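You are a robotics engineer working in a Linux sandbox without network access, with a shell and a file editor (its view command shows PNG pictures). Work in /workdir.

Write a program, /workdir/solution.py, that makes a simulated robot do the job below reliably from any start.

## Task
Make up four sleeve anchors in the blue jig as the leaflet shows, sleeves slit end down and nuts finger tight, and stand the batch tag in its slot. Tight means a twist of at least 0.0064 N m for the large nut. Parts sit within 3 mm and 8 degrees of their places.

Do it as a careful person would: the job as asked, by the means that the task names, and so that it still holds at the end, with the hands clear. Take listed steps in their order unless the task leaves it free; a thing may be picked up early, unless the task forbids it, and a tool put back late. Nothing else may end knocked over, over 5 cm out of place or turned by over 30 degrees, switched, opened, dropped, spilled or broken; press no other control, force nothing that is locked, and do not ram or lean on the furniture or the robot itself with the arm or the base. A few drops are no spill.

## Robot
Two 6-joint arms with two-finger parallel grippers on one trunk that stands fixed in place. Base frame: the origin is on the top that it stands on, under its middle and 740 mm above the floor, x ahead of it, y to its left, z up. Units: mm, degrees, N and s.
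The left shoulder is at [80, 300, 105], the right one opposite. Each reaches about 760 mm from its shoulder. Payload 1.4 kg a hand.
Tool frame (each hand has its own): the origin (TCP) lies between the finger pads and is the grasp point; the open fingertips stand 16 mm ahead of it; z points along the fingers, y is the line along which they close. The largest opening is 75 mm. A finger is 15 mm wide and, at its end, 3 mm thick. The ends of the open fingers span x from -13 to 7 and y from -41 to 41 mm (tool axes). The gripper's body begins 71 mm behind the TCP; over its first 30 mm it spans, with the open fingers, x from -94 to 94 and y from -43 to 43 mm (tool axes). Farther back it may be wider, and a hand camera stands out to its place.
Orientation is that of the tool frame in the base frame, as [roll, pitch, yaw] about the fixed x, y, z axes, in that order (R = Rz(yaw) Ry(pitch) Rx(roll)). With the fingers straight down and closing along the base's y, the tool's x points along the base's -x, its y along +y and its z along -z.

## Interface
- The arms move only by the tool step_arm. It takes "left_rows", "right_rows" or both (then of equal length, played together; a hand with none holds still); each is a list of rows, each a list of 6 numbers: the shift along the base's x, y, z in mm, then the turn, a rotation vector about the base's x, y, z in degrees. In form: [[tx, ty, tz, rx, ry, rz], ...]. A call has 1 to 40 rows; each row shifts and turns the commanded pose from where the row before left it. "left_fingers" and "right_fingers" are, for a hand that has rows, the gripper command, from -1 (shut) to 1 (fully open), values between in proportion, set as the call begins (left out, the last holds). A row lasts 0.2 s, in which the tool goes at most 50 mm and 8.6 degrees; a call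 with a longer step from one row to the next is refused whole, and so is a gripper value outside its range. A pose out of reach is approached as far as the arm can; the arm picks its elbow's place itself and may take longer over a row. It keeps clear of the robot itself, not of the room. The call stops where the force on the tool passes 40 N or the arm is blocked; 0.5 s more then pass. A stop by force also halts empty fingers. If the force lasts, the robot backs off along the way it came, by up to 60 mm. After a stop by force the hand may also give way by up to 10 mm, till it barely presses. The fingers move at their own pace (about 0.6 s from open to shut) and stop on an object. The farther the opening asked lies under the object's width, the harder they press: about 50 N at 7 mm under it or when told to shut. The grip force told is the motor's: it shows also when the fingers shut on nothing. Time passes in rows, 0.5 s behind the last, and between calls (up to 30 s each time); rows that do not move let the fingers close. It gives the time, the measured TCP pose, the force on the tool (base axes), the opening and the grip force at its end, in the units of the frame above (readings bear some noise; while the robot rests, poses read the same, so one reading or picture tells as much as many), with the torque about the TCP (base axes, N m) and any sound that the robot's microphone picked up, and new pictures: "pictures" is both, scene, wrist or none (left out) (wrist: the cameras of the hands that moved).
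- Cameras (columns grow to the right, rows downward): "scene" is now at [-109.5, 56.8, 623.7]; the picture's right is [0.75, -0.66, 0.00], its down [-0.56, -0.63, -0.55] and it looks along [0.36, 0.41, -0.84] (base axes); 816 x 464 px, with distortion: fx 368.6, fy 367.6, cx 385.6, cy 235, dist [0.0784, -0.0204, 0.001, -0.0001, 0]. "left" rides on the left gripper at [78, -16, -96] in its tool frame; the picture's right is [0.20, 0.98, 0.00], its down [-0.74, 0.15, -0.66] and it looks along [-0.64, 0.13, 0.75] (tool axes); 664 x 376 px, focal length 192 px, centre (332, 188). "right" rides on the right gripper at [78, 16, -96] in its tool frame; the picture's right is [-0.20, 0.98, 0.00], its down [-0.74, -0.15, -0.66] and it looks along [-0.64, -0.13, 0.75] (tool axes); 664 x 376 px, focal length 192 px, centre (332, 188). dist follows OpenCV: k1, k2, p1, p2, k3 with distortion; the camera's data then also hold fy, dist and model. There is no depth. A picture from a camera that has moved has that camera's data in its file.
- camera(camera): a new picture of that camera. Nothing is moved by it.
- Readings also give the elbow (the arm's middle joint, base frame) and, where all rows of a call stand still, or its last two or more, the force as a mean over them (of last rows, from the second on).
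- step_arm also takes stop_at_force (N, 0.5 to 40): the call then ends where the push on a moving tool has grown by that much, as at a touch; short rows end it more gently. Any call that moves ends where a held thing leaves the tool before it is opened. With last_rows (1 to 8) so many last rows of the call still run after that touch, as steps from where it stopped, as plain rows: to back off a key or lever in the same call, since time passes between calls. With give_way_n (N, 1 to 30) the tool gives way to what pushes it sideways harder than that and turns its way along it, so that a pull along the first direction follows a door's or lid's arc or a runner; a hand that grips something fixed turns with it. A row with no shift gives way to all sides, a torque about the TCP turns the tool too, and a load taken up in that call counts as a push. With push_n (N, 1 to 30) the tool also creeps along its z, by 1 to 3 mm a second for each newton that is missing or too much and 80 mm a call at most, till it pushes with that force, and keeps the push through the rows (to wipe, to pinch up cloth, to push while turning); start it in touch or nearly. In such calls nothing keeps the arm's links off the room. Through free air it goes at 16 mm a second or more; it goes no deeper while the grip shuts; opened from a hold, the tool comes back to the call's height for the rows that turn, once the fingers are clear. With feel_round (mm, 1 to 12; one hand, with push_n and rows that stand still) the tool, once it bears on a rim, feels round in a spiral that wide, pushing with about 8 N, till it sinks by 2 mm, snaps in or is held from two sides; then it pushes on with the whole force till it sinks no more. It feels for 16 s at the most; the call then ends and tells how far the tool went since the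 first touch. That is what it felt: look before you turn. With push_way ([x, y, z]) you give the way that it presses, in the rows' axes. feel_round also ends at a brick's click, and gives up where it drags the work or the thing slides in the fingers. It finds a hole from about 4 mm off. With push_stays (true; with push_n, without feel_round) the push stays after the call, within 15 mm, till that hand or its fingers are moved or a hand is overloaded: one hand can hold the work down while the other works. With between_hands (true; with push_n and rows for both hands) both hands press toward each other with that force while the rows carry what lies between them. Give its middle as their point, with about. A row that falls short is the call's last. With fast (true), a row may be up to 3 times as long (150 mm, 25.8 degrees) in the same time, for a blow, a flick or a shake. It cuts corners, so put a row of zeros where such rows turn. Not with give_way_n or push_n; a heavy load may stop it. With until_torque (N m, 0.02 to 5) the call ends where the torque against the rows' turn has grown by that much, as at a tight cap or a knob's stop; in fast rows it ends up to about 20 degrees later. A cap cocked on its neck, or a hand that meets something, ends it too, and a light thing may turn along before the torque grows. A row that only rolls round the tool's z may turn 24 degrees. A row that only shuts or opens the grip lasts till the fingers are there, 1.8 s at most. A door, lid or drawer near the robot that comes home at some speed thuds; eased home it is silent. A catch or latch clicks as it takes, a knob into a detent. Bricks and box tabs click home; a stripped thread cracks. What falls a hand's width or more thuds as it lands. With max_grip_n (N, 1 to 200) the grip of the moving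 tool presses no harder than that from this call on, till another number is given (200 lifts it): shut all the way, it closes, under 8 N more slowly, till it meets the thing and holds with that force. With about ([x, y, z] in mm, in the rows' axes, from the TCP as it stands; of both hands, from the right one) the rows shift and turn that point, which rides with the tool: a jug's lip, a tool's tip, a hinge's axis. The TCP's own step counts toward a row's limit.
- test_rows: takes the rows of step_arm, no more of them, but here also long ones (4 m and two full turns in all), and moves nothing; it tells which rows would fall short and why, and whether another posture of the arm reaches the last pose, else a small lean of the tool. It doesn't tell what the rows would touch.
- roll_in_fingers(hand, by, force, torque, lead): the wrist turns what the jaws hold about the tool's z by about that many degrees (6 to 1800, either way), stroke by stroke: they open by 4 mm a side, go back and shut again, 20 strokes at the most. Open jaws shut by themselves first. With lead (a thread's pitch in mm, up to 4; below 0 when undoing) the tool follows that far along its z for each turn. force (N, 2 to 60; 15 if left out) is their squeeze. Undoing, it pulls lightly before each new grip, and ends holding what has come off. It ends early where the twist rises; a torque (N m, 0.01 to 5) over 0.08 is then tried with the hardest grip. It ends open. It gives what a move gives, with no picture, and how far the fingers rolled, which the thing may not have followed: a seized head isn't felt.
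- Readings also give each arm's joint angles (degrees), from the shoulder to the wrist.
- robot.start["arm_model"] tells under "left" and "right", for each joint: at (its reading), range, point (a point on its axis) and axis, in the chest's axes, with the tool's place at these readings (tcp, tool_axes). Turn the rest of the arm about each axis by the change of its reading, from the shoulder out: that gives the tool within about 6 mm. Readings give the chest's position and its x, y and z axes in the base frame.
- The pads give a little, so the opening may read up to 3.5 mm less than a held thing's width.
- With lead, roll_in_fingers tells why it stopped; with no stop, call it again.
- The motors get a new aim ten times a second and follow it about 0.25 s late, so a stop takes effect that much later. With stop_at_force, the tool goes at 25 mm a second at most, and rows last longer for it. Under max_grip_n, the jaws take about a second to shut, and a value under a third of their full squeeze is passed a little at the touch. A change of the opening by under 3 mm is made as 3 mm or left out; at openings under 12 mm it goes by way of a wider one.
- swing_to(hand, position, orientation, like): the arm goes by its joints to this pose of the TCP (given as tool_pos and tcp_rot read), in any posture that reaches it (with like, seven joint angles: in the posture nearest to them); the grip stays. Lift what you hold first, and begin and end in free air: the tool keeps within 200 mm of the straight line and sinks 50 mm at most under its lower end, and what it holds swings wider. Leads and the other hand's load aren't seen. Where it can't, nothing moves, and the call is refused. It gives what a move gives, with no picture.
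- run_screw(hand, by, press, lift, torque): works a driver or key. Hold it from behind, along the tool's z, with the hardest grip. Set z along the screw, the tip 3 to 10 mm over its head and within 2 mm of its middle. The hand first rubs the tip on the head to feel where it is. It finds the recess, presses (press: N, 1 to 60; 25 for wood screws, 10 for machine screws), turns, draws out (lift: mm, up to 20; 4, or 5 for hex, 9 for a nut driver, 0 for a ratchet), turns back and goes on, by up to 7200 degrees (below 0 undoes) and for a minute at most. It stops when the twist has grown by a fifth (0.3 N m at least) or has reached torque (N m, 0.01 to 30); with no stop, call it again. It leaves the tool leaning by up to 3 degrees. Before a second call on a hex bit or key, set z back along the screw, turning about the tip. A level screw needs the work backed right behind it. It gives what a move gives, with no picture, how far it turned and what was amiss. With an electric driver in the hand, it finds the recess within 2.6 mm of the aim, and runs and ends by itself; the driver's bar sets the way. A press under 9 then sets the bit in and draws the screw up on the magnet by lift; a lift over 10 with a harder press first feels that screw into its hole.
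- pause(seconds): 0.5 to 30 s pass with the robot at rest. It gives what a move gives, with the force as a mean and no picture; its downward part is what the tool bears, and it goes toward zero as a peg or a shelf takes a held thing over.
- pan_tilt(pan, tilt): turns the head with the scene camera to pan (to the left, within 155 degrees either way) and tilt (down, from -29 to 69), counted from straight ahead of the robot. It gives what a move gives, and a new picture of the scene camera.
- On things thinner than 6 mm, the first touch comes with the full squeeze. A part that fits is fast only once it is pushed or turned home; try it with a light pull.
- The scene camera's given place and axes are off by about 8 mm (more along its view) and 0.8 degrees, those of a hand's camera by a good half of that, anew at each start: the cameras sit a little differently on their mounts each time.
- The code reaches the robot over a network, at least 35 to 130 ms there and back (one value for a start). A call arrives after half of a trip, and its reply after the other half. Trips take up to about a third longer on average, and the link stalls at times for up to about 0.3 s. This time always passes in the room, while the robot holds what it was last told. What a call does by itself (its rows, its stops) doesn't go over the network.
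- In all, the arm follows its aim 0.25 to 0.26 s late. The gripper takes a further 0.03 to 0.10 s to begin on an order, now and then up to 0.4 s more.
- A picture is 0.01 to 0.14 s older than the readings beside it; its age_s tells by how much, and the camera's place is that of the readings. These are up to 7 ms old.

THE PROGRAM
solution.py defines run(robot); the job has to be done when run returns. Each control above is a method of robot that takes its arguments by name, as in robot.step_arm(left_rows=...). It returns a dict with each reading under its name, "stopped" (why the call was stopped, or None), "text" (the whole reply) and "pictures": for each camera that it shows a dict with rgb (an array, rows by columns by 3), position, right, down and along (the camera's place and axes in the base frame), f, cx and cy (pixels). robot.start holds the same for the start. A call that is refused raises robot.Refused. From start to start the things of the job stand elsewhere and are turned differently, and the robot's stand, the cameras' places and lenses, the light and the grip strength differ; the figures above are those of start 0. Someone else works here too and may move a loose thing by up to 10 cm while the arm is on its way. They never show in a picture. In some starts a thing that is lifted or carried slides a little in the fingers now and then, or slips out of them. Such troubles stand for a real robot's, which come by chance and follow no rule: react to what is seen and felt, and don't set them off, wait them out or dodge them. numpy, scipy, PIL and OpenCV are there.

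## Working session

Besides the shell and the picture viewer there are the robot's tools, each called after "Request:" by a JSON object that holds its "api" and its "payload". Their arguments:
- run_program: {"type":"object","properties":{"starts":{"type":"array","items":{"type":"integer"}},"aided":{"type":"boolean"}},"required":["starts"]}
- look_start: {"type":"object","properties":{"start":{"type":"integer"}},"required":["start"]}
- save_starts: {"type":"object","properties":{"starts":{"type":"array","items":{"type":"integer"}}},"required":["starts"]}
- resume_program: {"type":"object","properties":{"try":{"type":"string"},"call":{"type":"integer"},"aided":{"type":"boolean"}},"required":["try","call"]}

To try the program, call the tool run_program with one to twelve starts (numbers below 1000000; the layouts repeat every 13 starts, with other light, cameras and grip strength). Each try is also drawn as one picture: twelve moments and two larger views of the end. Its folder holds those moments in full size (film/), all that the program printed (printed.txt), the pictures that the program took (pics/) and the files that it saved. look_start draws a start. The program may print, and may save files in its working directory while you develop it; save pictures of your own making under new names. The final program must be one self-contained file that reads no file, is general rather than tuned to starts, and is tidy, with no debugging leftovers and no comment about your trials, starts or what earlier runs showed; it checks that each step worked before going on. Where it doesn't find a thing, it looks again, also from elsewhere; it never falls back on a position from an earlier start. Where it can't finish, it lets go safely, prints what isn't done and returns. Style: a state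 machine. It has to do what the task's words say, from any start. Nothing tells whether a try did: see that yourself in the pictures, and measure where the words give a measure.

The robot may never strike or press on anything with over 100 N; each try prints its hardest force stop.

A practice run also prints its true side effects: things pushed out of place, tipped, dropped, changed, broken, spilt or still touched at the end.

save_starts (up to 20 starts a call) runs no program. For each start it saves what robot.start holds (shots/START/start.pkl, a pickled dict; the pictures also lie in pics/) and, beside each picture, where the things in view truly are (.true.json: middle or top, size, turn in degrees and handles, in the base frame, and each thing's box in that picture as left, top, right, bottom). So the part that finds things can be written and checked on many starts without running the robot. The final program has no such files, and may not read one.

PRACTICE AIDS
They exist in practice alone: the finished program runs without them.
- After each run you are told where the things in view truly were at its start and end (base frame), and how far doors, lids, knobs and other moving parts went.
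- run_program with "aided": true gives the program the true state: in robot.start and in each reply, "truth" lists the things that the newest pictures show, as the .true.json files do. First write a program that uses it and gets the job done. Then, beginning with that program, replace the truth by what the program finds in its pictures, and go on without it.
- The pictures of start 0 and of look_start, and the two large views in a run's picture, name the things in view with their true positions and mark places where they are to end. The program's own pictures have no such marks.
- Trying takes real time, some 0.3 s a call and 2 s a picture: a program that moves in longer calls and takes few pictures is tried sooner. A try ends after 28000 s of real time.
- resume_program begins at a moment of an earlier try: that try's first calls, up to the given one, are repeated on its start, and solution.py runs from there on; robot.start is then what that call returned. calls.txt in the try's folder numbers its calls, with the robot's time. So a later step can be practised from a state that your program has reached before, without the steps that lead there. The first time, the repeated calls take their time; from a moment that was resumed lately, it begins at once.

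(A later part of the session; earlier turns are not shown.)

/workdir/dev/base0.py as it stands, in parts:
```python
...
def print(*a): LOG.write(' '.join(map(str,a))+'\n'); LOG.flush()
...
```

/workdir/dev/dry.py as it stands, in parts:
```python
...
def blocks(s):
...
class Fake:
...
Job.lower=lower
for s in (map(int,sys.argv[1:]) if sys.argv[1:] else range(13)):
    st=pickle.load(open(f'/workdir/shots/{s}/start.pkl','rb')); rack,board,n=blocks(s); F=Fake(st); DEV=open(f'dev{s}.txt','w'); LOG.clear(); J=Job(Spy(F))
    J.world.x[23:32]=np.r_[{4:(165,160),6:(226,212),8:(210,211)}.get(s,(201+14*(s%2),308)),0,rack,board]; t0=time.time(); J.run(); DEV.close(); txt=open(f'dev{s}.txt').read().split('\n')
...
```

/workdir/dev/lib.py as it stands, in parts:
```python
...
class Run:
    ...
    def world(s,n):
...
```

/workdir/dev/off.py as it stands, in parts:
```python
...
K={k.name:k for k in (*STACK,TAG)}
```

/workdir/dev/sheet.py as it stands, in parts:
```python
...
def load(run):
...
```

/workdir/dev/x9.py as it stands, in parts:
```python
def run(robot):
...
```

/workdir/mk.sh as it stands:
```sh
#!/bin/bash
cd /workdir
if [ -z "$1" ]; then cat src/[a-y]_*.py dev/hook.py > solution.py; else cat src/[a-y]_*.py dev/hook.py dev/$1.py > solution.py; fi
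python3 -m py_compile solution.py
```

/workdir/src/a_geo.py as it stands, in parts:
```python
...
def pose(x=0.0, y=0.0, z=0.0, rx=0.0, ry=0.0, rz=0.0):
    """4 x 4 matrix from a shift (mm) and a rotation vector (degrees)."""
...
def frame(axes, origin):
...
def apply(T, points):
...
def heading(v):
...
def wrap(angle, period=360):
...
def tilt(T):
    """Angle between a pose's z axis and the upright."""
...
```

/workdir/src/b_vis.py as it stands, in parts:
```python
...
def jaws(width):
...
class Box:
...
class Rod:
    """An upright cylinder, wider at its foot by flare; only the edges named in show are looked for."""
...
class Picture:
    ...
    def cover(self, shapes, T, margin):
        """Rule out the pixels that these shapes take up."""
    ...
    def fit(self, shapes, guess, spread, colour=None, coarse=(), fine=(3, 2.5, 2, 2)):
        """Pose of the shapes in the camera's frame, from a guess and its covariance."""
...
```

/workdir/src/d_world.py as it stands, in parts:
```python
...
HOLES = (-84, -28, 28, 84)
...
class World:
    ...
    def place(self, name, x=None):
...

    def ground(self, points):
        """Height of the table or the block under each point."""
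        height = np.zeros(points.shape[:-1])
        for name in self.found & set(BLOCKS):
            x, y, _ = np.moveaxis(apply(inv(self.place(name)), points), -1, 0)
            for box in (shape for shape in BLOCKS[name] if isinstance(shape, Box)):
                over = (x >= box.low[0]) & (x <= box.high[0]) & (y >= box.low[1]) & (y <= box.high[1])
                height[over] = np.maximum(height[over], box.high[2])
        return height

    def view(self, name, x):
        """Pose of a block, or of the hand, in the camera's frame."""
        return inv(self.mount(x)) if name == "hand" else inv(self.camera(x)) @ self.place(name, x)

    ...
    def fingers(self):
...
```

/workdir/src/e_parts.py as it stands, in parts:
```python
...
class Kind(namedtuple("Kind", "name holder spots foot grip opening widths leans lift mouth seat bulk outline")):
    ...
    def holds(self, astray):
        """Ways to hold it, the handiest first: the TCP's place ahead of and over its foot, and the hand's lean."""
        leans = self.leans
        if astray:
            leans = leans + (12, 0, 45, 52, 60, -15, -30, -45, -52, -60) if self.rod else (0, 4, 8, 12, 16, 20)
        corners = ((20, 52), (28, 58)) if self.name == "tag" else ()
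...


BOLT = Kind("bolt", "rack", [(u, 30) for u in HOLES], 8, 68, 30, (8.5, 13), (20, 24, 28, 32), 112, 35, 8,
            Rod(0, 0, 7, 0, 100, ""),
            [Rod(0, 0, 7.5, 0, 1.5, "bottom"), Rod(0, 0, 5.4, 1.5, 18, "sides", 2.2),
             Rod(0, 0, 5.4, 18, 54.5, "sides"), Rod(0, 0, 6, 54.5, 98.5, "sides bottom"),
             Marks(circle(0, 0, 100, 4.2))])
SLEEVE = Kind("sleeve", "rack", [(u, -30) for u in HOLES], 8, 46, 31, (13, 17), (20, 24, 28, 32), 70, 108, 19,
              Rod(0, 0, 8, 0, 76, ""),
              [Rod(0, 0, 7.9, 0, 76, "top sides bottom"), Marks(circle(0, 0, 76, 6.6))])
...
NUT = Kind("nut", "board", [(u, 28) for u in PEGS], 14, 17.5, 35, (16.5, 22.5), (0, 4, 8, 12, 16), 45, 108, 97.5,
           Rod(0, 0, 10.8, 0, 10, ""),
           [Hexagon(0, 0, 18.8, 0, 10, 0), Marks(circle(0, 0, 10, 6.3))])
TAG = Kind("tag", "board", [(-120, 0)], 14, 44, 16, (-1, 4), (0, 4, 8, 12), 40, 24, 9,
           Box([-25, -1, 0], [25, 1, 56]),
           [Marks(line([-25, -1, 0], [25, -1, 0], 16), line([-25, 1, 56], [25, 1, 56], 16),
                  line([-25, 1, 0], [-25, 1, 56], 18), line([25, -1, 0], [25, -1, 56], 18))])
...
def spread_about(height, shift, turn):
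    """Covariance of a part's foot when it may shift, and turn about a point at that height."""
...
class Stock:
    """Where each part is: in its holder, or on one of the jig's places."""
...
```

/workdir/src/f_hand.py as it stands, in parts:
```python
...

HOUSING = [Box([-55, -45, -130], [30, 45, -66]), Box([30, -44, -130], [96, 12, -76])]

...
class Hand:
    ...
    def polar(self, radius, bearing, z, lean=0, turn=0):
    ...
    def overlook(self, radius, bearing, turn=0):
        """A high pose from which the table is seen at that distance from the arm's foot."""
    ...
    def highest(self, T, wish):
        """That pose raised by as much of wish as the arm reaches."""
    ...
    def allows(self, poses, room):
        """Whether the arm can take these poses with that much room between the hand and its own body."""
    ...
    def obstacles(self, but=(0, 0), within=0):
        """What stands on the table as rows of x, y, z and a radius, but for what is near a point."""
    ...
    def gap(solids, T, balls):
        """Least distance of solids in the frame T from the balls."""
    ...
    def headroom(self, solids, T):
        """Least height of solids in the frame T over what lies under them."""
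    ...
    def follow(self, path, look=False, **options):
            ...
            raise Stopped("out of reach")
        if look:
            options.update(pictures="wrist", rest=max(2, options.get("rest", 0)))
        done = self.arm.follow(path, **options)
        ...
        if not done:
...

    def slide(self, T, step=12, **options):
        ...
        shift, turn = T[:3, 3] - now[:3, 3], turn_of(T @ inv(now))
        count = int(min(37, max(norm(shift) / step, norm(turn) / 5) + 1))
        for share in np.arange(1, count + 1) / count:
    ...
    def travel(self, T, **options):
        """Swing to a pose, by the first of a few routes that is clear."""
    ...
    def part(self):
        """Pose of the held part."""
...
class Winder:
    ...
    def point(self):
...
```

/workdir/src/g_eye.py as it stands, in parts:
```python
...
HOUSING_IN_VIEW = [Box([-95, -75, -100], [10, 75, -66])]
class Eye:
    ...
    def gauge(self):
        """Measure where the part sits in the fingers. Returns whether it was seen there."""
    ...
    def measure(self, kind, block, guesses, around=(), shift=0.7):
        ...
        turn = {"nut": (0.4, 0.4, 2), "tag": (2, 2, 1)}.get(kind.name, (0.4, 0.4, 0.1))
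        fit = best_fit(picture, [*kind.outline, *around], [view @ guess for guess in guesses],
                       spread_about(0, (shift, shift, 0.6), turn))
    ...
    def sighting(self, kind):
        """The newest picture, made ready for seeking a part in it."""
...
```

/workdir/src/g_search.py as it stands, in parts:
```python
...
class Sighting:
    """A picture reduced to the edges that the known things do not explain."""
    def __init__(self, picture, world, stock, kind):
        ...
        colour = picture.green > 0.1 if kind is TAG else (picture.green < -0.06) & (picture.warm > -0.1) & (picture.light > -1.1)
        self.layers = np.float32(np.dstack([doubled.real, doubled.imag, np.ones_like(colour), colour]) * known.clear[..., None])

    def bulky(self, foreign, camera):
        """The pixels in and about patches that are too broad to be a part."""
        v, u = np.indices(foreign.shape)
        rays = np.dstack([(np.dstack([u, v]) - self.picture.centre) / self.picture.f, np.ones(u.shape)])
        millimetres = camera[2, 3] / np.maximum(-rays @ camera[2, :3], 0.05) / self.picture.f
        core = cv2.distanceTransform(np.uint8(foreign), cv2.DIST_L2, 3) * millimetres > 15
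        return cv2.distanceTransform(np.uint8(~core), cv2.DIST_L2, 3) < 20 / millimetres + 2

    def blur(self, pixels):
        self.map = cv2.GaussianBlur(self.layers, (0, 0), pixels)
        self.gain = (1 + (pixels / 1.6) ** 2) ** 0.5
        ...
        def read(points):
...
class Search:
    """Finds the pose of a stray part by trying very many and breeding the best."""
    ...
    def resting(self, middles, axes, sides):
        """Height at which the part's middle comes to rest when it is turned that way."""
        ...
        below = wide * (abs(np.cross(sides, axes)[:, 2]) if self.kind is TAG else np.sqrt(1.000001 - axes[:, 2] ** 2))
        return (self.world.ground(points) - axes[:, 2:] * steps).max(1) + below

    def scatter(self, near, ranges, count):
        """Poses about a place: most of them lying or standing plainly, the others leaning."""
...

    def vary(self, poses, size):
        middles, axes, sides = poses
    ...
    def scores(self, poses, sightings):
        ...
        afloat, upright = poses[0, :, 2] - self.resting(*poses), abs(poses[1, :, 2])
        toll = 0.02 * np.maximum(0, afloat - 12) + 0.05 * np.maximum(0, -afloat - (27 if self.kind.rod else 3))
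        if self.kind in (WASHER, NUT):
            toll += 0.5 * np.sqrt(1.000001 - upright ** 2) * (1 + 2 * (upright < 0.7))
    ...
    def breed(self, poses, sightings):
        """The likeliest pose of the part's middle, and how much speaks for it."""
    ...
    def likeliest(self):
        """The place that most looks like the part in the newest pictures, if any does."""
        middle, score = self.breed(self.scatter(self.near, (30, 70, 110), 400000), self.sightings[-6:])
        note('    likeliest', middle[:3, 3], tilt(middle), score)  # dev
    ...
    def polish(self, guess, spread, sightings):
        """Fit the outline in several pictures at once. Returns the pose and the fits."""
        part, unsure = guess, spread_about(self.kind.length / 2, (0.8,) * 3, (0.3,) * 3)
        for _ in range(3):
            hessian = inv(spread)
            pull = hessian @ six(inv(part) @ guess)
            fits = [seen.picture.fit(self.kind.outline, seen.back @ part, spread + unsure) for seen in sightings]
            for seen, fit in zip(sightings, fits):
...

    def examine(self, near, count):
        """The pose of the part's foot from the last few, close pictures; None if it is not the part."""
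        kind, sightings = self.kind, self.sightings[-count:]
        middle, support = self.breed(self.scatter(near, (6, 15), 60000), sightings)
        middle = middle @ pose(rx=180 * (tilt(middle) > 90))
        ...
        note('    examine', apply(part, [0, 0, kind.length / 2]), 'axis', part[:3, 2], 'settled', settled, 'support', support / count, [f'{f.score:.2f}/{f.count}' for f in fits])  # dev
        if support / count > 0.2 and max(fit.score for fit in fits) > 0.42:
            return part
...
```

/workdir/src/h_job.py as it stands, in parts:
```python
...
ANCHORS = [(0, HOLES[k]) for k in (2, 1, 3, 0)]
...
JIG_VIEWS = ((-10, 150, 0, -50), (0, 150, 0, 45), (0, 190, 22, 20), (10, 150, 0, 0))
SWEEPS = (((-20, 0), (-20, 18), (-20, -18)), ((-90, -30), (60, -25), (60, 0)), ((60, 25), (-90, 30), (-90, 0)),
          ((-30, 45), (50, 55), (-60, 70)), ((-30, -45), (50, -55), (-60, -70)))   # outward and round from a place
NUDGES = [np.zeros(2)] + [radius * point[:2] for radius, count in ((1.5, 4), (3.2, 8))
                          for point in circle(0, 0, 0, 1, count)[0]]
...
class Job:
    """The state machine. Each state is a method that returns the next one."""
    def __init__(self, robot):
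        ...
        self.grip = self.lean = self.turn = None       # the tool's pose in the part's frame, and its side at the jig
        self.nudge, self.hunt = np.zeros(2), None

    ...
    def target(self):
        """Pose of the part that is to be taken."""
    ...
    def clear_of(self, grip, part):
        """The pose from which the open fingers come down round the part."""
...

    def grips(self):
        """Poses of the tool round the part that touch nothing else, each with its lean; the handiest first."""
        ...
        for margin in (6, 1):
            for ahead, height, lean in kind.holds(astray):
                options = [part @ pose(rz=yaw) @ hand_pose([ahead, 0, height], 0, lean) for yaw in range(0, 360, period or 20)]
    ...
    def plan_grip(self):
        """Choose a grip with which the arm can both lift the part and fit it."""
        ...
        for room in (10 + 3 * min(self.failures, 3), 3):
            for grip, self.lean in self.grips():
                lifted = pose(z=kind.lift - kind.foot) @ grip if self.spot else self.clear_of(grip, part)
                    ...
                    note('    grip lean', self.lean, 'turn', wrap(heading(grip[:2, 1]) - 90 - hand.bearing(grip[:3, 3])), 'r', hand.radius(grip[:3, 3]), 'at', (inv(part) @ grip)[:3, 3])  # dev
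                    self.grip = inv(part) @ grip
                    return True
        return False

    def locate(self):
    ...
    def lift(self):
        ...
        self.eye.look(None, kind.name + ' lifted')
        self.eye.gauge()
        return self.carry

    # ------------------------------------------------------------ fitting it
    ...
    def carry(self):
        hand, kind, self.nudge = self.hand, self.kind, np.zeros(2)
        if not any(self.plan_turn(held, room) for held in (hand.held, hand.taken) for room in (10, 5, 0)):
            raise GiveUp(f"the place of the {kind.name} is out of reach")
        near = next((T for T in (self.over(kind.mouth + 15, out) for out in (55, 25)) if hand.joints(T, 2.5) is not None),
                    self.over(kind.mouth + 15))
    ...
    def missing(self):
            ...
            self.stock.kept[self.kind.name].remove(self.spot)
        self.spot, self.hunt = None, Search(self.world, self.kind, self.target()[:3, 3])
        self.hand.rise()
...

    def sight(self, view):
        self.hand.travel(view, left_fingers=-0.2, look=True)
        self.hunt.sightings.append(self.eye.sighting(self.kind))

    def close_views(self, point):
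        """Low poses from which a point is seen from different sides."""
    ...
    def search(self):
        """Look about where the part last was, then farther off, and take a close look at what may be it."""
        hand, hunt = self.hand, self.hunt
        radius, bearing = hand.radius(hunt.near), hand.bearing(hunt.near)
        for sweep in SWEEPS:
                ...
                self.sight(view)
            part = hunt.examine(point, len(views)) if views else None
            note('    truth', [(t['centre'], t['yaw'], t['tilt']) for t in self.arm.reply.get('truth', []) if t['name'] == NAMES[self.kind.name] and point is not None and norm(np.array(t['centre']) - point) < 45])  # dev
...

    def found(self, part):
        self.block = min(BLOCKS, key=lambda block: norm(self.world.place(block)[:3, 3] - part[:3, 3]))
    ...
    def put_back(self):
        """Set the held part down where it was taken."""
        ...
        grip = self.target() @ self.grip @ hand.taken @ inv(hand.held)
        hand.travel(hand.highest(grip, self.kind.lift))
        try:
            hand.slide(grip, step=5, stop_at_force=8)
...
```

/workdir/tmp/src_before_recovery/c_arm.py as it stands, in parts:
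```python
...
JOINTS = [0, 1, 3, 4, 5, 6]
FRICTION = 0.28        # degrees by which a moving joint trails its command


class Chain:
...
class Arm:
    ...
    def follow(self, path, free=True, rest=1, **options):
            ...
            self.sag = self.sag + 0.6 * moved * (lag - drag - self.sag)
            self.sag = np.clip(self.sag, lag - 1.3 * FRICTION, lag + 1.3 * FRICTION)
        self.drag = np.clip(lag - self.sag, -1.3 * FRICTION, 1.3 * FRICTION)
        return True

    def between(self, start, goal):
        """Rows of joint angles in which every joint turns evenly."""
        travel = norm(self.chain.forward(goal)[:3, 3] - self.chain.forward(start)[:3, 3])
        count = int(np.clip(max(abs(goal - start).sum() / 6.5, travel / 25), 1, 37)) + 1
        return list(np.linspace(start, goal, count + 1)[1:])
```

```bash
cd /workdir && python3 - <<'E'
def sub(f,a,b,c=1):
    s=open(f).read(); assert s.count(a)==c,(f,a,s.count(a)); open(f,'w').write(s.replace(a,b))
def between(f,a,b,new):
    s=open(f).read(); i=s.index(a); j=s.index(b,i) if b else len(s); open(f,'w').write(s[:i]+new+s[j:])
f='src/c_arm.py'
sub(f,'''            self.sag = np.clip(self.sag, lag - 1.3 * FRICTION, lag + 1.3 * FRICTION)
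        self.drag = np.clip(lag - self.sag, -1.3 * FRICTION, 1.3 * FRICTION)
        return True''','''            self.sag = np.clip(self.sag, lag - 1.3 * FRICTION, lag + 1.3 * FRICTION)
        self.drag = np.clip(lag - self.sag, -1.3 * FRICTION, 1.3 * FRICTION)
        excess = self.sag - np.clip(self.sag, -MOST_SAG, MOST_SAG)
        self.sag, self.command = self.sag - excess, self.command - excess
        return True''')
sub(f,'''trails its command
''','''trails its command
MOST_SAG = 1.5         # degrees; a greater lag in free air means that a stop has changed the command
''')
sub(f,'''        count = int(np.clip(max(abs(goal - start).sum() / 6.5, travel / 25), 1, 37)) + 1''','''        count = int(max(abs(goal - start).sum() / 6.5, travel / 25, 1)) + 1''')
f='src/f_hand.py'
sub(f,'''        if look:
            options''','''        while len(path) > 35:
            self.follow(path[:30], **dict(options, rest=0))
            path = path[30:]
        if look:
            options''')
sub(f,'''int(min(37, max(norm(shift) / step, norm(turn) / 5) + 1))''','''int(max(norm(shift) / step, norm(turn) / 5)) + 1''')
sub(f,'''HOUSING = [Box([-55, -45, -130], [30, 45, -66]), Box([30, -44, -130], [96, 12, -76])]''','''HOUSING = [Box([-55, -45, -130], [30, 45, -66]), Box([30, -44, -130], [96, 12, -76]), Box([-94, -43, -110], [-50, 43, -55])]''')
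sub('src/e_parts.py','(12, 0, 45, 52, 60, -15, -30, -45, -52, -60)','(12, 0, 42, 53, 60, -15, -30, -45, -52, -60)')
f='src/g_search.py'
sub(f,'''        self.layers = np.float32(np.dstack([doubled.real, doubled.imag, np.ones_like(colour), colour]) * known.clear[..., None])
''','''        self.layers = np.float32(np.dstack([doubled.real, doubled.imag, np.ones_like(colour), colour]) * known.clear[..., None])
        self.lure = self.layers[..., 3] * cv2.GaussianBlur(np.float32(abs(doubled) * known.clear), (0, 0), 3) ** 2

    def spots(self, heights, random):
        """Points at these heights that lie on something unexplained in the picture."""
        chance = np.float64(self.lure.ravel()) + 1e-6
        v, u = np.unravel_index(random.choice(chance.size, len(heights), p=chance / chance.sum()), self.lure.shape)
        uv = np.c_[u, v] + random.normal(0, 2, (len(u), 2))
        rays = np.c_[(uv - self.picture.centre) / self.picture.f, np.ones(len(u))] @ self.back[:3, :3]
        eye = inv(self.back)[:3, 3]
        return eye + rays * ((eye[2] - heights) / np.maximum(-rays[:, 2], 0.3))[:, None]
''')
between(f,'    def scatter(self','    def vary(self','''    def scatter(self, count, sightings, near=None):
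        """Poses on what the pictures show, or about a place: half of them lying or standing plainly."""
        random, rod = self.random, self.kind.rod
        plain = random.choice([0, 90], count, p=(0.3, 0.7) if rod else (0.6, 0.4) if self.kind is TAG else (1, 0))
        lean = np.radians(np.where(random.random(count) < 0.5, plain, random.uniform(0, 90 if rod else 45, count)))
        way = random.uniform(0, 2 * np.pi, count)
        axes = np.c_[np.sin(lean) * np.cos(way), np.sin(lean) * np.sin(way), np.cos(lean)]
        sides = np.cross(np.c_[-np.sin(way), np.cos(way), np.zeros(count)], axes)
        if near is None:
            heights = random.choice([3, 3, 17, 30], count) + self.kind.length / 2 * axes[:, 2]
            middles = np.vstack([seen.spots(z, random) for seen, z in zip(sightings, np.array_split(heights, len(sightings)))])
        else:
            middles = near + random.normal(0, 1, (count, 3)) * random.choice([5, 12], (count, 1))
        middles[:, 2] = self.resting(middles, axes, sides) - self.depth(middles, axes) * random.uniform(0, 1.3, count).clip(0, 1)
        return np.float32([middles, axes, sides])

    def depth(self, middles, axes):
        """How far a rod may be sunk in a hole under its foot."""
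        depth = np.zeros(len(middles))
        if self.kind.rod:
            feet = middles - axes * np.sign(axes[:, 2:]) * (self.kind.length / 2 - 15)
            for block, spots in (("rack", BOLT.spots + SLEEVE.spots), ("jig", [(0, y) for y in HOLES])):
                for hole in apply(self.world.place(block), [[*spot, 0] for spot in spots]):
                    depth[(norm(feet[:, :2] - hole[:2], axis=1) < 12) & (abs(axes[:, 2]) > 0.7)] = 26
        return depth

''')
sub(f,'''        toll = 0.02 * np.maximum(0, afloat - 12) + 0.05 * np.maximum(0, -afloat - (27 if self.kind.rod else 3))
''','''        toll = 0.03 * np.maximum(0, afloat - 12) + 0.1 * np.maximum(0, -afloat - 3 - self.depth(*poses[:2]))
        toll += 0.01 * np.maximum(0, norm(poses[0, :, :2] - self.world.arm.chain.foot, axis=1) - 560)
''')
sub(f,'''self.breed(self.scatter(self.near, (30, 70, 110), 400000), self.sightings[-6:])''','''self.breed(self.scatter(200000, self.sightings[-3:]), self.sightings[-6:])''')
sub(f,'''self.scatter(near, (6, 15), 60000)''','''self.scatter(60000, sightings, near)''')
sub(f,'''        return (self.world.ground(points) - axes''','''        return (self.world.ground(points, 3 * self.kind.rod) - axes''')
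sub(f,'''support / count > 0.2 and max(fit.score for fit in fits) > 0.42''','''support / count > 0.2 and sum(map(worth, fits)) > 0.08 * sum(fit.count for fit in fits)''')
f='src/d_world.py'
sub(f,'''    def ground(self, points):
        """Height of the table or the block under each point."""''','''    def ground(self, points, reach=0):
        """Height of the table or the block under each point, or within reach of it."""''')
sub(f,'''(x >= box.low[0]) & (x <= box.high[0]) & (y >= box.low[1]) & (y <= box.high[1])''','''np.maximum.reduce([box.low[0] - x, x - box.high[0], box.low[1] - y, y - box.high[1]]) <= reach + 1e-6''')
E
cat > dev/t30.py <<'E'
# replay stray searches of runs: python3 dev/t30.py run...
import sys; runs=sys.argv[1:]
exec(open('/workdir/dev/lib.py').read())
NAMES={'bolt':'long anchor bolt','sleeve':'long slit sleeve','washer':'large washer','nut':'large nut','tag':'batch tag'}
OUT=[]
def note(*a): OUT.append(a)
for name in runs:
    R=Run(name); eps=[]; kind=None; new=False
    for l in open(R.dir+'/dev.txt'):
        if l.startswith('DROP '): kind=l.split()[1]; eps.append((kind,[]))
        if '] sight:' in l and eps: eps[-1][1].append(int(l.split('[')[1].split(']')[0]))
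    for k,ns in eps:
        if not ns: continue
        kind=K[k]; S=None; t0=time.time(); W,_,d=R.world(ns[0]); known=[apply(W.place(b),[x,y,0])[:2] for b,st in ((kind.holder,d['kept']),('jig',d['fitted'])) for x,y in st[k]]
        T={tuple(t['centre']):t for n in ns[:12] for t in R.by[n]['reply']['truth'] if t['name']==NAMES[k] and all(norm(np.array(t['centre'][:2])-p)>22 for p in known)}
        for n in ns[:3]:
            W,pic,d=R.world(n); stock=Stock(); stock.kept,stock.fitted=d['kept'],d['fitted']; pic.cover(W.fingers()+HOUSING_IN_VIEW,W.view('hand',W.x),3)
            S=S or Search(W,kind,None); S.sightings.append(Sighting(pic,W,stock,kind))
        S.likeliest(); _,p,tl,sc=OUT[-1]
        print(name[-2:],k,ns[0],p.round(),'tilt %.0f score %.2f t %.0f'%(tl,sc,time.time()-t0),'|',[(c,t['tilt']) for c,t in T.items()][:3],'OK' if any(norm(p-c)<22 for c in T) else 'WRONG')
E
(python3 dev/t30.py 025_start39 025_start43 > tmp/o1 & python3 dev/t30.py 025_start45 025_start49 > tmp/o2; wait; cat tmp/o1 tmp/o2) 2>&1 | sed 's/\.0,/,/g;s/\.0)/)/g' | cut -c1-190
```

```text
39 bolt 31 [191. 544.   5.] tilt 90 score 1.01 t 4 | [((106, 340, 7), 91)] WRONG
39 bolt 135 [239.  17.  40.] tilt 86 score 1.23 t 4 | [((259, 25, 40), 90), ((106, 340, 7), 91)] OK
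39 washer 225 [240. 442.   1.] tilt 7 score 1.84 t 3 | [((252, 443, 1), 0)] OK
39 washer 288 [205. 203.  34.] tilt 4 score 1.96 t 3 | [((218, 206, 35), 180)] OK
39 nut 349 [203. 302.  39.] tilt 5 score 1.91 t 3 | [] WRONG
39 nut 413 [227. 633.  17.] tilt 3 score 1.30 t 3 | [((237, 633, 19), 0)] OK
39 tag 465 [ 92. 635.  14.] tilt 87 score 1.53 t 3 | [((102, 633, 15), 90)] OK
43 bolt 24 [189. 130.  57.] tilt 1 score 1.60 t 3 | [((200, 127, 50), 0)] OK
43 bolt 86 [ 66. -21.  25.] tilt 64 score 0.96 t 3 | [((66, -16, 7), 91)] OK
45 bolt 25 [243. -46.  13.] tilt 88 score 0.99 t 4 | [((324, 515, 7), 91)] WRONG
45 bolt 214 [ 279. -119.   39.] tilt 89 score 0.62 t 4 | [((180, 51, 7), 91), ((324, 515, 7), 91)] WRONG
45 sleeve 321 [  61. -145.   22.] tilt 62 score 1.69 t 4 | [((60, -167, 8), 90)] WRONG
49 bolt 32 [316. 335.   4.] tilt 90 score 1.81 t 4 | [((306, 334, 7), 91), ((303, 332, 7), 91)] OK
49 bolt 246 [280. 111.  60.] tilt 20 score 1.12 t 4 | [((274, 113, 70), 27), ((306, 335, 7), 91)] OK
49 sleeve 302 [315. 106.  39.] tilt 90 score 0.58 t 4 | [((147, 76, 46), 0)] WRONG
49 sleeve 377 [316. 106.  39.] tilt 90 score 0.63 t 3 | [((259, 71, 46), 0), ((147, 76, 46), 0)] WRONG
```

```bash
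cd /workdir && python3 - <<'E'
def sub(f,a,b,c=1):
    s=open(f).read(); assert s.count(a)==c,(f,a,s.count(a)); open(f,'w').write(s.replace(a,b))
f='src/g_search.py'
sub(f,'''        for _ in range(3):
            hessian = inv(spread)''','''        shapes = self.kind.outline + self.world.burying(guess)
        for _ in range(3):
            hessian = inv(spread)''')
sub(f,'seen.picture.fit(self.kind.outline,','seen.picture.fit(shapes,')
sub(f,'''    def examine(self''','''    def share(self, part):
        """The share of the outline that the newest pictures show of a part at that very pose."""
        fits = self.polish(part, spread_about(0, (0.7,) * 3, (0.5,) * 3), self.sightings[-3:])[1]
        return sum(fit.score * fit.count for fit in fits) / max(1, sum(fit.count for fit in fits))

    def examine(self''')
sub('src/d_world.py','''    def view(self, name, x):''','''    def burying(self, part):
        """What hides the foot of a part that stands in a hole or a slot, in the part's frame."""
        depth = self.ground(part[None, :3, 3])[0] - part[2, 3]
        return [Rod(0, 0, 30, -9, depth, "")] if depth > 3 and tilt(part) < 45 else []

    def view(self, name, x):''')
sub('src/g_eye.py','''[*kind.outline, *around]''','''[*kind.outline, *(around or self.world.burying(self.world.place(block) @ guesses[0]))]''')
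s=open('dev/t30.py').read()
s=s[:s.index("        S.likeliest()")]+'''        print(name[-2:],k,ns[0],[(c,t['tilt']) for c,t in T.items()][:3],[(sp,round(S.share(W.place(kind.holder)@pose(*sp,kind.foot,rz=90)),2),sp in d['kept'][k]) for sp in kind.spots if k!='nut'])
'''
open('dev/t31.py','w').write(s)
E
python3 dev/t31.py 025_start39 025_start43 025_start45 025_start49 | sed 's/\.0,/,/g;s/\.0)/)/g;s/np.float64//g; s/((-\?[0-9]*, -\?[0-9]*), (/(/g' | cut -c1-200
```

```text
39 bolt 31 [((106, 340, 7), 91)] [(0), True), (0.01), False), (0.55), True), (0.69), True)]
39 bolt 135 [((259, 25, 40), 90), ((106, 340, 7), 91)] [(0.09), False), (0.17), False), (0.18), False), (0.7), True)]
39 washer 225 [((252, 443, 1), 0)] [(0.3), False), (0.82), True), (0.74), True), (0.8), True)]
39 washer 288 [((218, 206, 35), 180)] [(0.28), False), (0.38), False), (0.66), True), (0.76), True)]
39 nut 349 [] []
39 nut 413 [((237, 633, 19), 0)] []
39 tag 465 [((102, 633, 15), 90)] [(0.28), False)]
43 bolt 24 [((200, 127, 50), 0)] [(0.14), False), (0.68), True), (0.75), True), (0.75), True)]
43 bolt 86 [((66, -16, 7), 91)] [(0.16), False), (0.19), False), (0.79), True), (0.76), True)]
45 bolt 25 [((324, 515, 7), 91)] [(0.05), False), (0.54), True), (0.54), True), (0.7), True)]
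45 bolt 214 [((180, 51, 7), 91), ((324, 515, 7), 91)] [(0.1), False), (0.05), False), (0.07), False), (0.71), True)]
45 sleeve 321 [((60, -167, 8), 90)] [(0.1), False), (0.62), True), (0.65), True), (0.6), True)]
49 bolt 32 [((306, 334, 7), 91), ((303, 332, 7), 91)] [(0.03), False), (0.56), True), (0.58), True), (0.68), True)]
49 bolt 246 [((274, 113, 70), 27), ((306, 335, 7), 91)] [(0.1), False), (0.05), False), (0.24), False), (0.7), True)]
49 sleeve 302 [((147, 76, 46), 0)] [(0.38), False), (0.44), True), (0.54), True), (0.67), True)]
49 sleeve 377 [((259, 71, 46), 0), ((147, 76, 46), 0)] [(0.57), False), (0.11), False), (0.5), False), (0.58), True)]
```

```bash
cd /workdir && python3 - <<'E'
def sub(f,a,b,c=1):
    s=open(f).read(); assert s.count(a)==c,(f,a,s.count(a)); open(f,'w').write(s.replace(a,b))
def between(f,a,b,new):
    s=open(f).read(); i=s.index(a); j=s.index(b,i) if b else len(s); open(f,'w').write(s[:i]+new+s[j:])
f='src/h_job.py'
between(f,'SWEEPS = ','NUDGES = ','''TOUR = (-75, -38, 0, 38, 75)                                                  # bearings that cover the table
''')
sub(f,'''    def grips(self):''','''    def grips(self, holds):''')
sub(f,'kind.holds(astray):','holds:')
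sub(f,'''            for grip, self.lean in self.grips():''','''            for grip, self.lean in self.grips(kind.holds(self.spot is None)):''')
sub(f,'''                    self.grip = inv(part) @ grip
                    return True
        return False
''','''                    self.grip, self.lay_by = inv(part) @ grip, None
                    return True
        return kind.rod and self.spot is None and self.plan_lay_by()

    def plan_lay_by(self):
        """Choose a grip across a rod that lies awkwardly, and a free place to lay it down the right way round."""
        hand, kind, part = self.hand, self.kind, self.target()
        balls, middle = hand.obstacles(), pose(z=kind.length / 2)
        places = [hand.polar(radius, bearing, kind.bulk.radius + 1, 0, turn) @ pose(ry=-90) @ inv(middle)
                  for bearing in (0, 15, -15, 30, -30, -45) for radius in (250, 215) for turn in (85, -85)]
        places = [X for X in places if hand.gap([kind.bulk], X, balls * [1, 1, 0, 1]) > 28]
        holds = [(0, kind.length * share, lean) for lean in (90, -90, 75, -75, 105, -105, 60, -60, -120, 120)
                 for share in (0.5, 0.7, 0.3)]
        for grip, self.lean in self.grips(holds):
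            if hand.allows([self.clear_of(grip, part), grip], 3):
                self.grip = inv(part) @ grip
                for self.lay_by in places:
                    down = self.lay_by @ self.grip
                    if hand.headroom(HOUSING + jaws(kind.opening), down) > -2 and hand.allows([pose(z=30) @ down, down], 5):
                        note('    lay by', self.lean, apply(self.lay_by, [0, 0, kind.length / 2]), self.lay_by[:3, 2])  # dev
                        return True
        return False
''')
sub(f,'''        self.eye.gauge()
        return self.carry
''','''        self.eye.gauge()
        return self.carry
''')
sub(f,'''        hand, kind, self.nudge = self.hand, self.kind, np.zeros(2)
''','''        hand, kind, self.nudge = self.hand, self.kind, np.zeros(2)
        if self.lay_by is not None:
            return self.lay_down
''')
sub(f,'self.nudge, self.hunt = np.zeros(2), None','self.nudge, self.hunt, self.lay_by = np.zeros(2), None, None')
sub(f,'''    def sight(self, view):
        self.hand.travel(view, left_fingers=-0.2, look=True)
        self.hunt.sightings.append(self.eye.sighting(self.kind))
''','''    def sight(self, views):
        for view in views:
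            self.hand.travel(view, left_fingers=-0.2, look=True)
            self.hunt.sightings.append(self.eye.sighting(self.kind))
''')
between(f,'''        hand, hunt = self.hand, self.hunt
        radius''','''            part = hunt.examine''','''        hand, hunt, kind = self.hand, self.hunt, self.kind
        radius, bearing = hand.radius(hunt.near), hand.bearing(hunt.near)
        sweeps = [[(radius - 20, bearing + offset) for offset in (0, 18, -18)]]
        sweeps += [[(180, b), (290, b + 12), (330, b - 12)] for b in sorted(TOUR, key=lambda b: abs(b - bearing))]
        for sweep in sweeps:
            self.sight(hand.overlook(np.clip(r, 170, 340), np.clip(b, -90, 100)) for r, b in sweep)
            if sweep is sweeps[0] and self.fell_back():
                return self.choose
            point = hunt.likeliest()
            views = [] if point is None else list(self.close_views(point))
            self.sight(views)
''')
sub(f,'''    def found(self''','''    def fell_back(self):
        """Whether the part stands in its holder again; if so, it is entered there."""
        kind, kept = self.kind, self.stock.kept[self.kind.name]
        for spot in set(kind.spots) - set(kept) if kind is not NUT else ():
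            if self.hunt.share(self.world.place(kind.holder) @ pose(*spot, kind.foot, rz=90)) > (0.33 if kind.rod else 0.5):
                note('    FELL BACK', spot)  # dev
                kept.append(spot)
                return True
        return False

    def lay_down(self):
        self.part = inv(self.world.place(self.block)) @ self.lay_by
        self.put_back()
        return self.missing

    def found(self''')
sub(f,'''        hand.travel(hand.highest(grip, self.kind.lift))
''','''        grip = pose(z=max(0, -hand.headroom(self.world.fingers(), grip))) @ grip
        hand.travel(hand.highest(grip, self.kind.lift - self.kind.foot if self.spot else 40))
''')
sub(f,"Search(self.world, self.kind, self.target()[:3, 3])","Search(self.world, self.kind, apply(self.target(), [0, 0, self.kind.length / 2]))")
E
./mk.sh x6; cat > dev/t32.py <<'E'
import sys; sys.argv=['x','-1']
src=open('/workdir/dev/dry.py').read(); exec(src[:src.index('for s in (map')])
rng=np.random.default_rng(0)
for s,jig in ((0,(201,308)),(4,(151,162))):
  for kind in (BOLT,SLEEVE):
    st=pickle.load(open(f'/workdir/shots/{s}/start.pkl','rb')); rack,board,n=blocks(s); F=Fake(st); J=Job(F); J.world.x[23:32]=np.r_[jig,0,rack,board]; J.world.found|={'jig','rack','board'}
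    J.kind,J.place=kind,ANCHORS[1]; J.stock.kept[kind.name]=kind.spots[2:]
    if kind is SLEEVE: J.stock.kept['bolt']=[]; J.stock.fitted['bolt']=ANCHORS[:]
    else: J.stock.fitted['bolt']=ANCHORS[:1]
    out=[]; t0=time.time()
    while len(out)<24:
        r,b,a=rng.uniform(150,450),rng.uniform(-85,20),rng.uniform(-180,180)
        X=J.hand.polar(r,b,kind.bulk.radius,0,a)@pose(ry=-90,)@pose(z=-kind.length/2)
        if J.hand.gap([kind.bulk],X,J.hand.obstacles()*[1,1,0,1])<8: continue
        J.block,J.part,J.spot='jig',inv(J.world.place('jig'))@X,None
        ok=J.plan_grip(); out.append((round(wrap(heading(X[:2,2])-b)),round(r),'-' if not ok else ('L' if J.lay_by is not None else '')+str(J.lean)))
    print(s,kind.name,'t %.1f'%((time.time()-t0)/24),X[:3,0],' '.join('%d/%d:%s'%o for o in sorted(out)))
    if s==4 and kind is BOLT:
        J.part=inv(J.world.place('jig'))@pose(189,130,0); print(J.plan_grip(),J.lean)
E
python3 dev/t32.py; grep -m1 -B4 GIVEUP runs/025_start43/dev.txt | cut -c1-170
```

```text
0 bolt t 0.4 [ 0.  0. -1.] -179/431:L-90 -175/428:L-90 -164/272:L-90 -159/222:L-90 -135/416:L-90 -128/328:L-90 -84/391:L90 -76/393:L90 -68/366:- -64/257:L90 0/282:L90 16/332:L90 44/417:L90 46/274:L90 54/444:L90 76/274:L90 82/430:L90 83/407:L90 93/435:L90 131/433:L-90 154/377:L-90 156/296:L-90 165/409:L-90 178/278:L-90
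0 sleeve t 0.5 [-0.  0. -1.] -157/347:L-90 -149/277:L-90 -134/380:L-90 -130/373:L-90 -129/408:L-90 -120/351:L-90 -114/448:L-90 -110/206:L-90 -99/247:L90 -65/443:L90 -56/414:L90 -5/448:L90 22/269:L90 37/294:L90 60/414:L90 89/438:L90 98/321:L90 99/297:L90 108/363:L-90 133/172:L-90 149/412:L-90 166/323:L-90 173/361:L-90 176/392:L-90
4 bolt t 0.4 [ 0.  0. -1.] -166/419:L-90 -149/295:L-90 -136/277:L-90 -117/359:L-90 -100/387:L90 -94/420:- -79/188:L90 -61/352:L90 -38/182:- -8/397:L90 23/207:L90 32/376:L90 40/365:L90 52/220:L90 71/196:L90 77/317:L90 91/442:L90 96/360:L90 117/363:L-90 117/430:L-90 131/424:L-90 153/268:L-90 173/403:L-90 179/310:L-90
True 20
4 sleeve t 0.3 [-0. -0. -1.] -165/306:L-90 -163/413:L-90 -140/352:L-90 -121/208:L-90 -121/431:L-90 -116/424:L-90 -77/306:60 -64/178:60 -52/417:L90 -39/406:L90 -5/309:L90 13/201:60 23/261:L90 27/365:L90 41/337:L90 62/209:L90 64/363:L90 65/290:60 69/401:L90 70/219:60 84/358:60 100/308:60 100/445:60 165/202:L-105
  [195] sight: h85 shift [ 0.   -0.01 -0.01]
    examine [ 74.82 -28.83  29.83] axis [-0.15  0.86  0.49] settled False support 0.58 ['0.48/109']
    truth [([66.0, -16.0, 7.0], -146.0, 91)]
REACH bolt (0, -28) t 298.70
GIVEUP the bolt is out of reach
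```

```bash
cd /workdir && ls && wc -l src/*.py && cat mk.sh && ls runs | tail -30
```

```text
__pycache__
dev
kin.py
mk.sh
pics
runs
shots
solution.py
src
start0
tmp
   68 src/a_geo.py
  314 src/b_vis.py
  103 src/c_arm.py
  171 src/d_world.py
   83 src/e_parts.py
  240 src/f_hand.py
   82 src/g_eye.py
  227 src/g_search.py
  555 src/h_job.py
 1843 total
#!/bin/bash
cd /workdir
if [ -z "$1" ]; then cat src/[a-y]_*.py dev/hook.py > solution.py; else cat src/[a-y]_*.py dev/hook.py dev/$1.py > solution.py; fi
python3 -m py_compile solution.py
017_start0
018_start2
019_start3
019_start4
019_start5
019_start6
019_start7
019_start8
020_start1
021_start16
021_start17
021_start19
021_start21
021_start22
021_start23
021_start24
021_start25
022_start26
022_start28
022_start32
022_start35
022_start37
022_start38
023_start17
024_start17
025_start39
025_start43
025_start45
025_start49
026_start49
```

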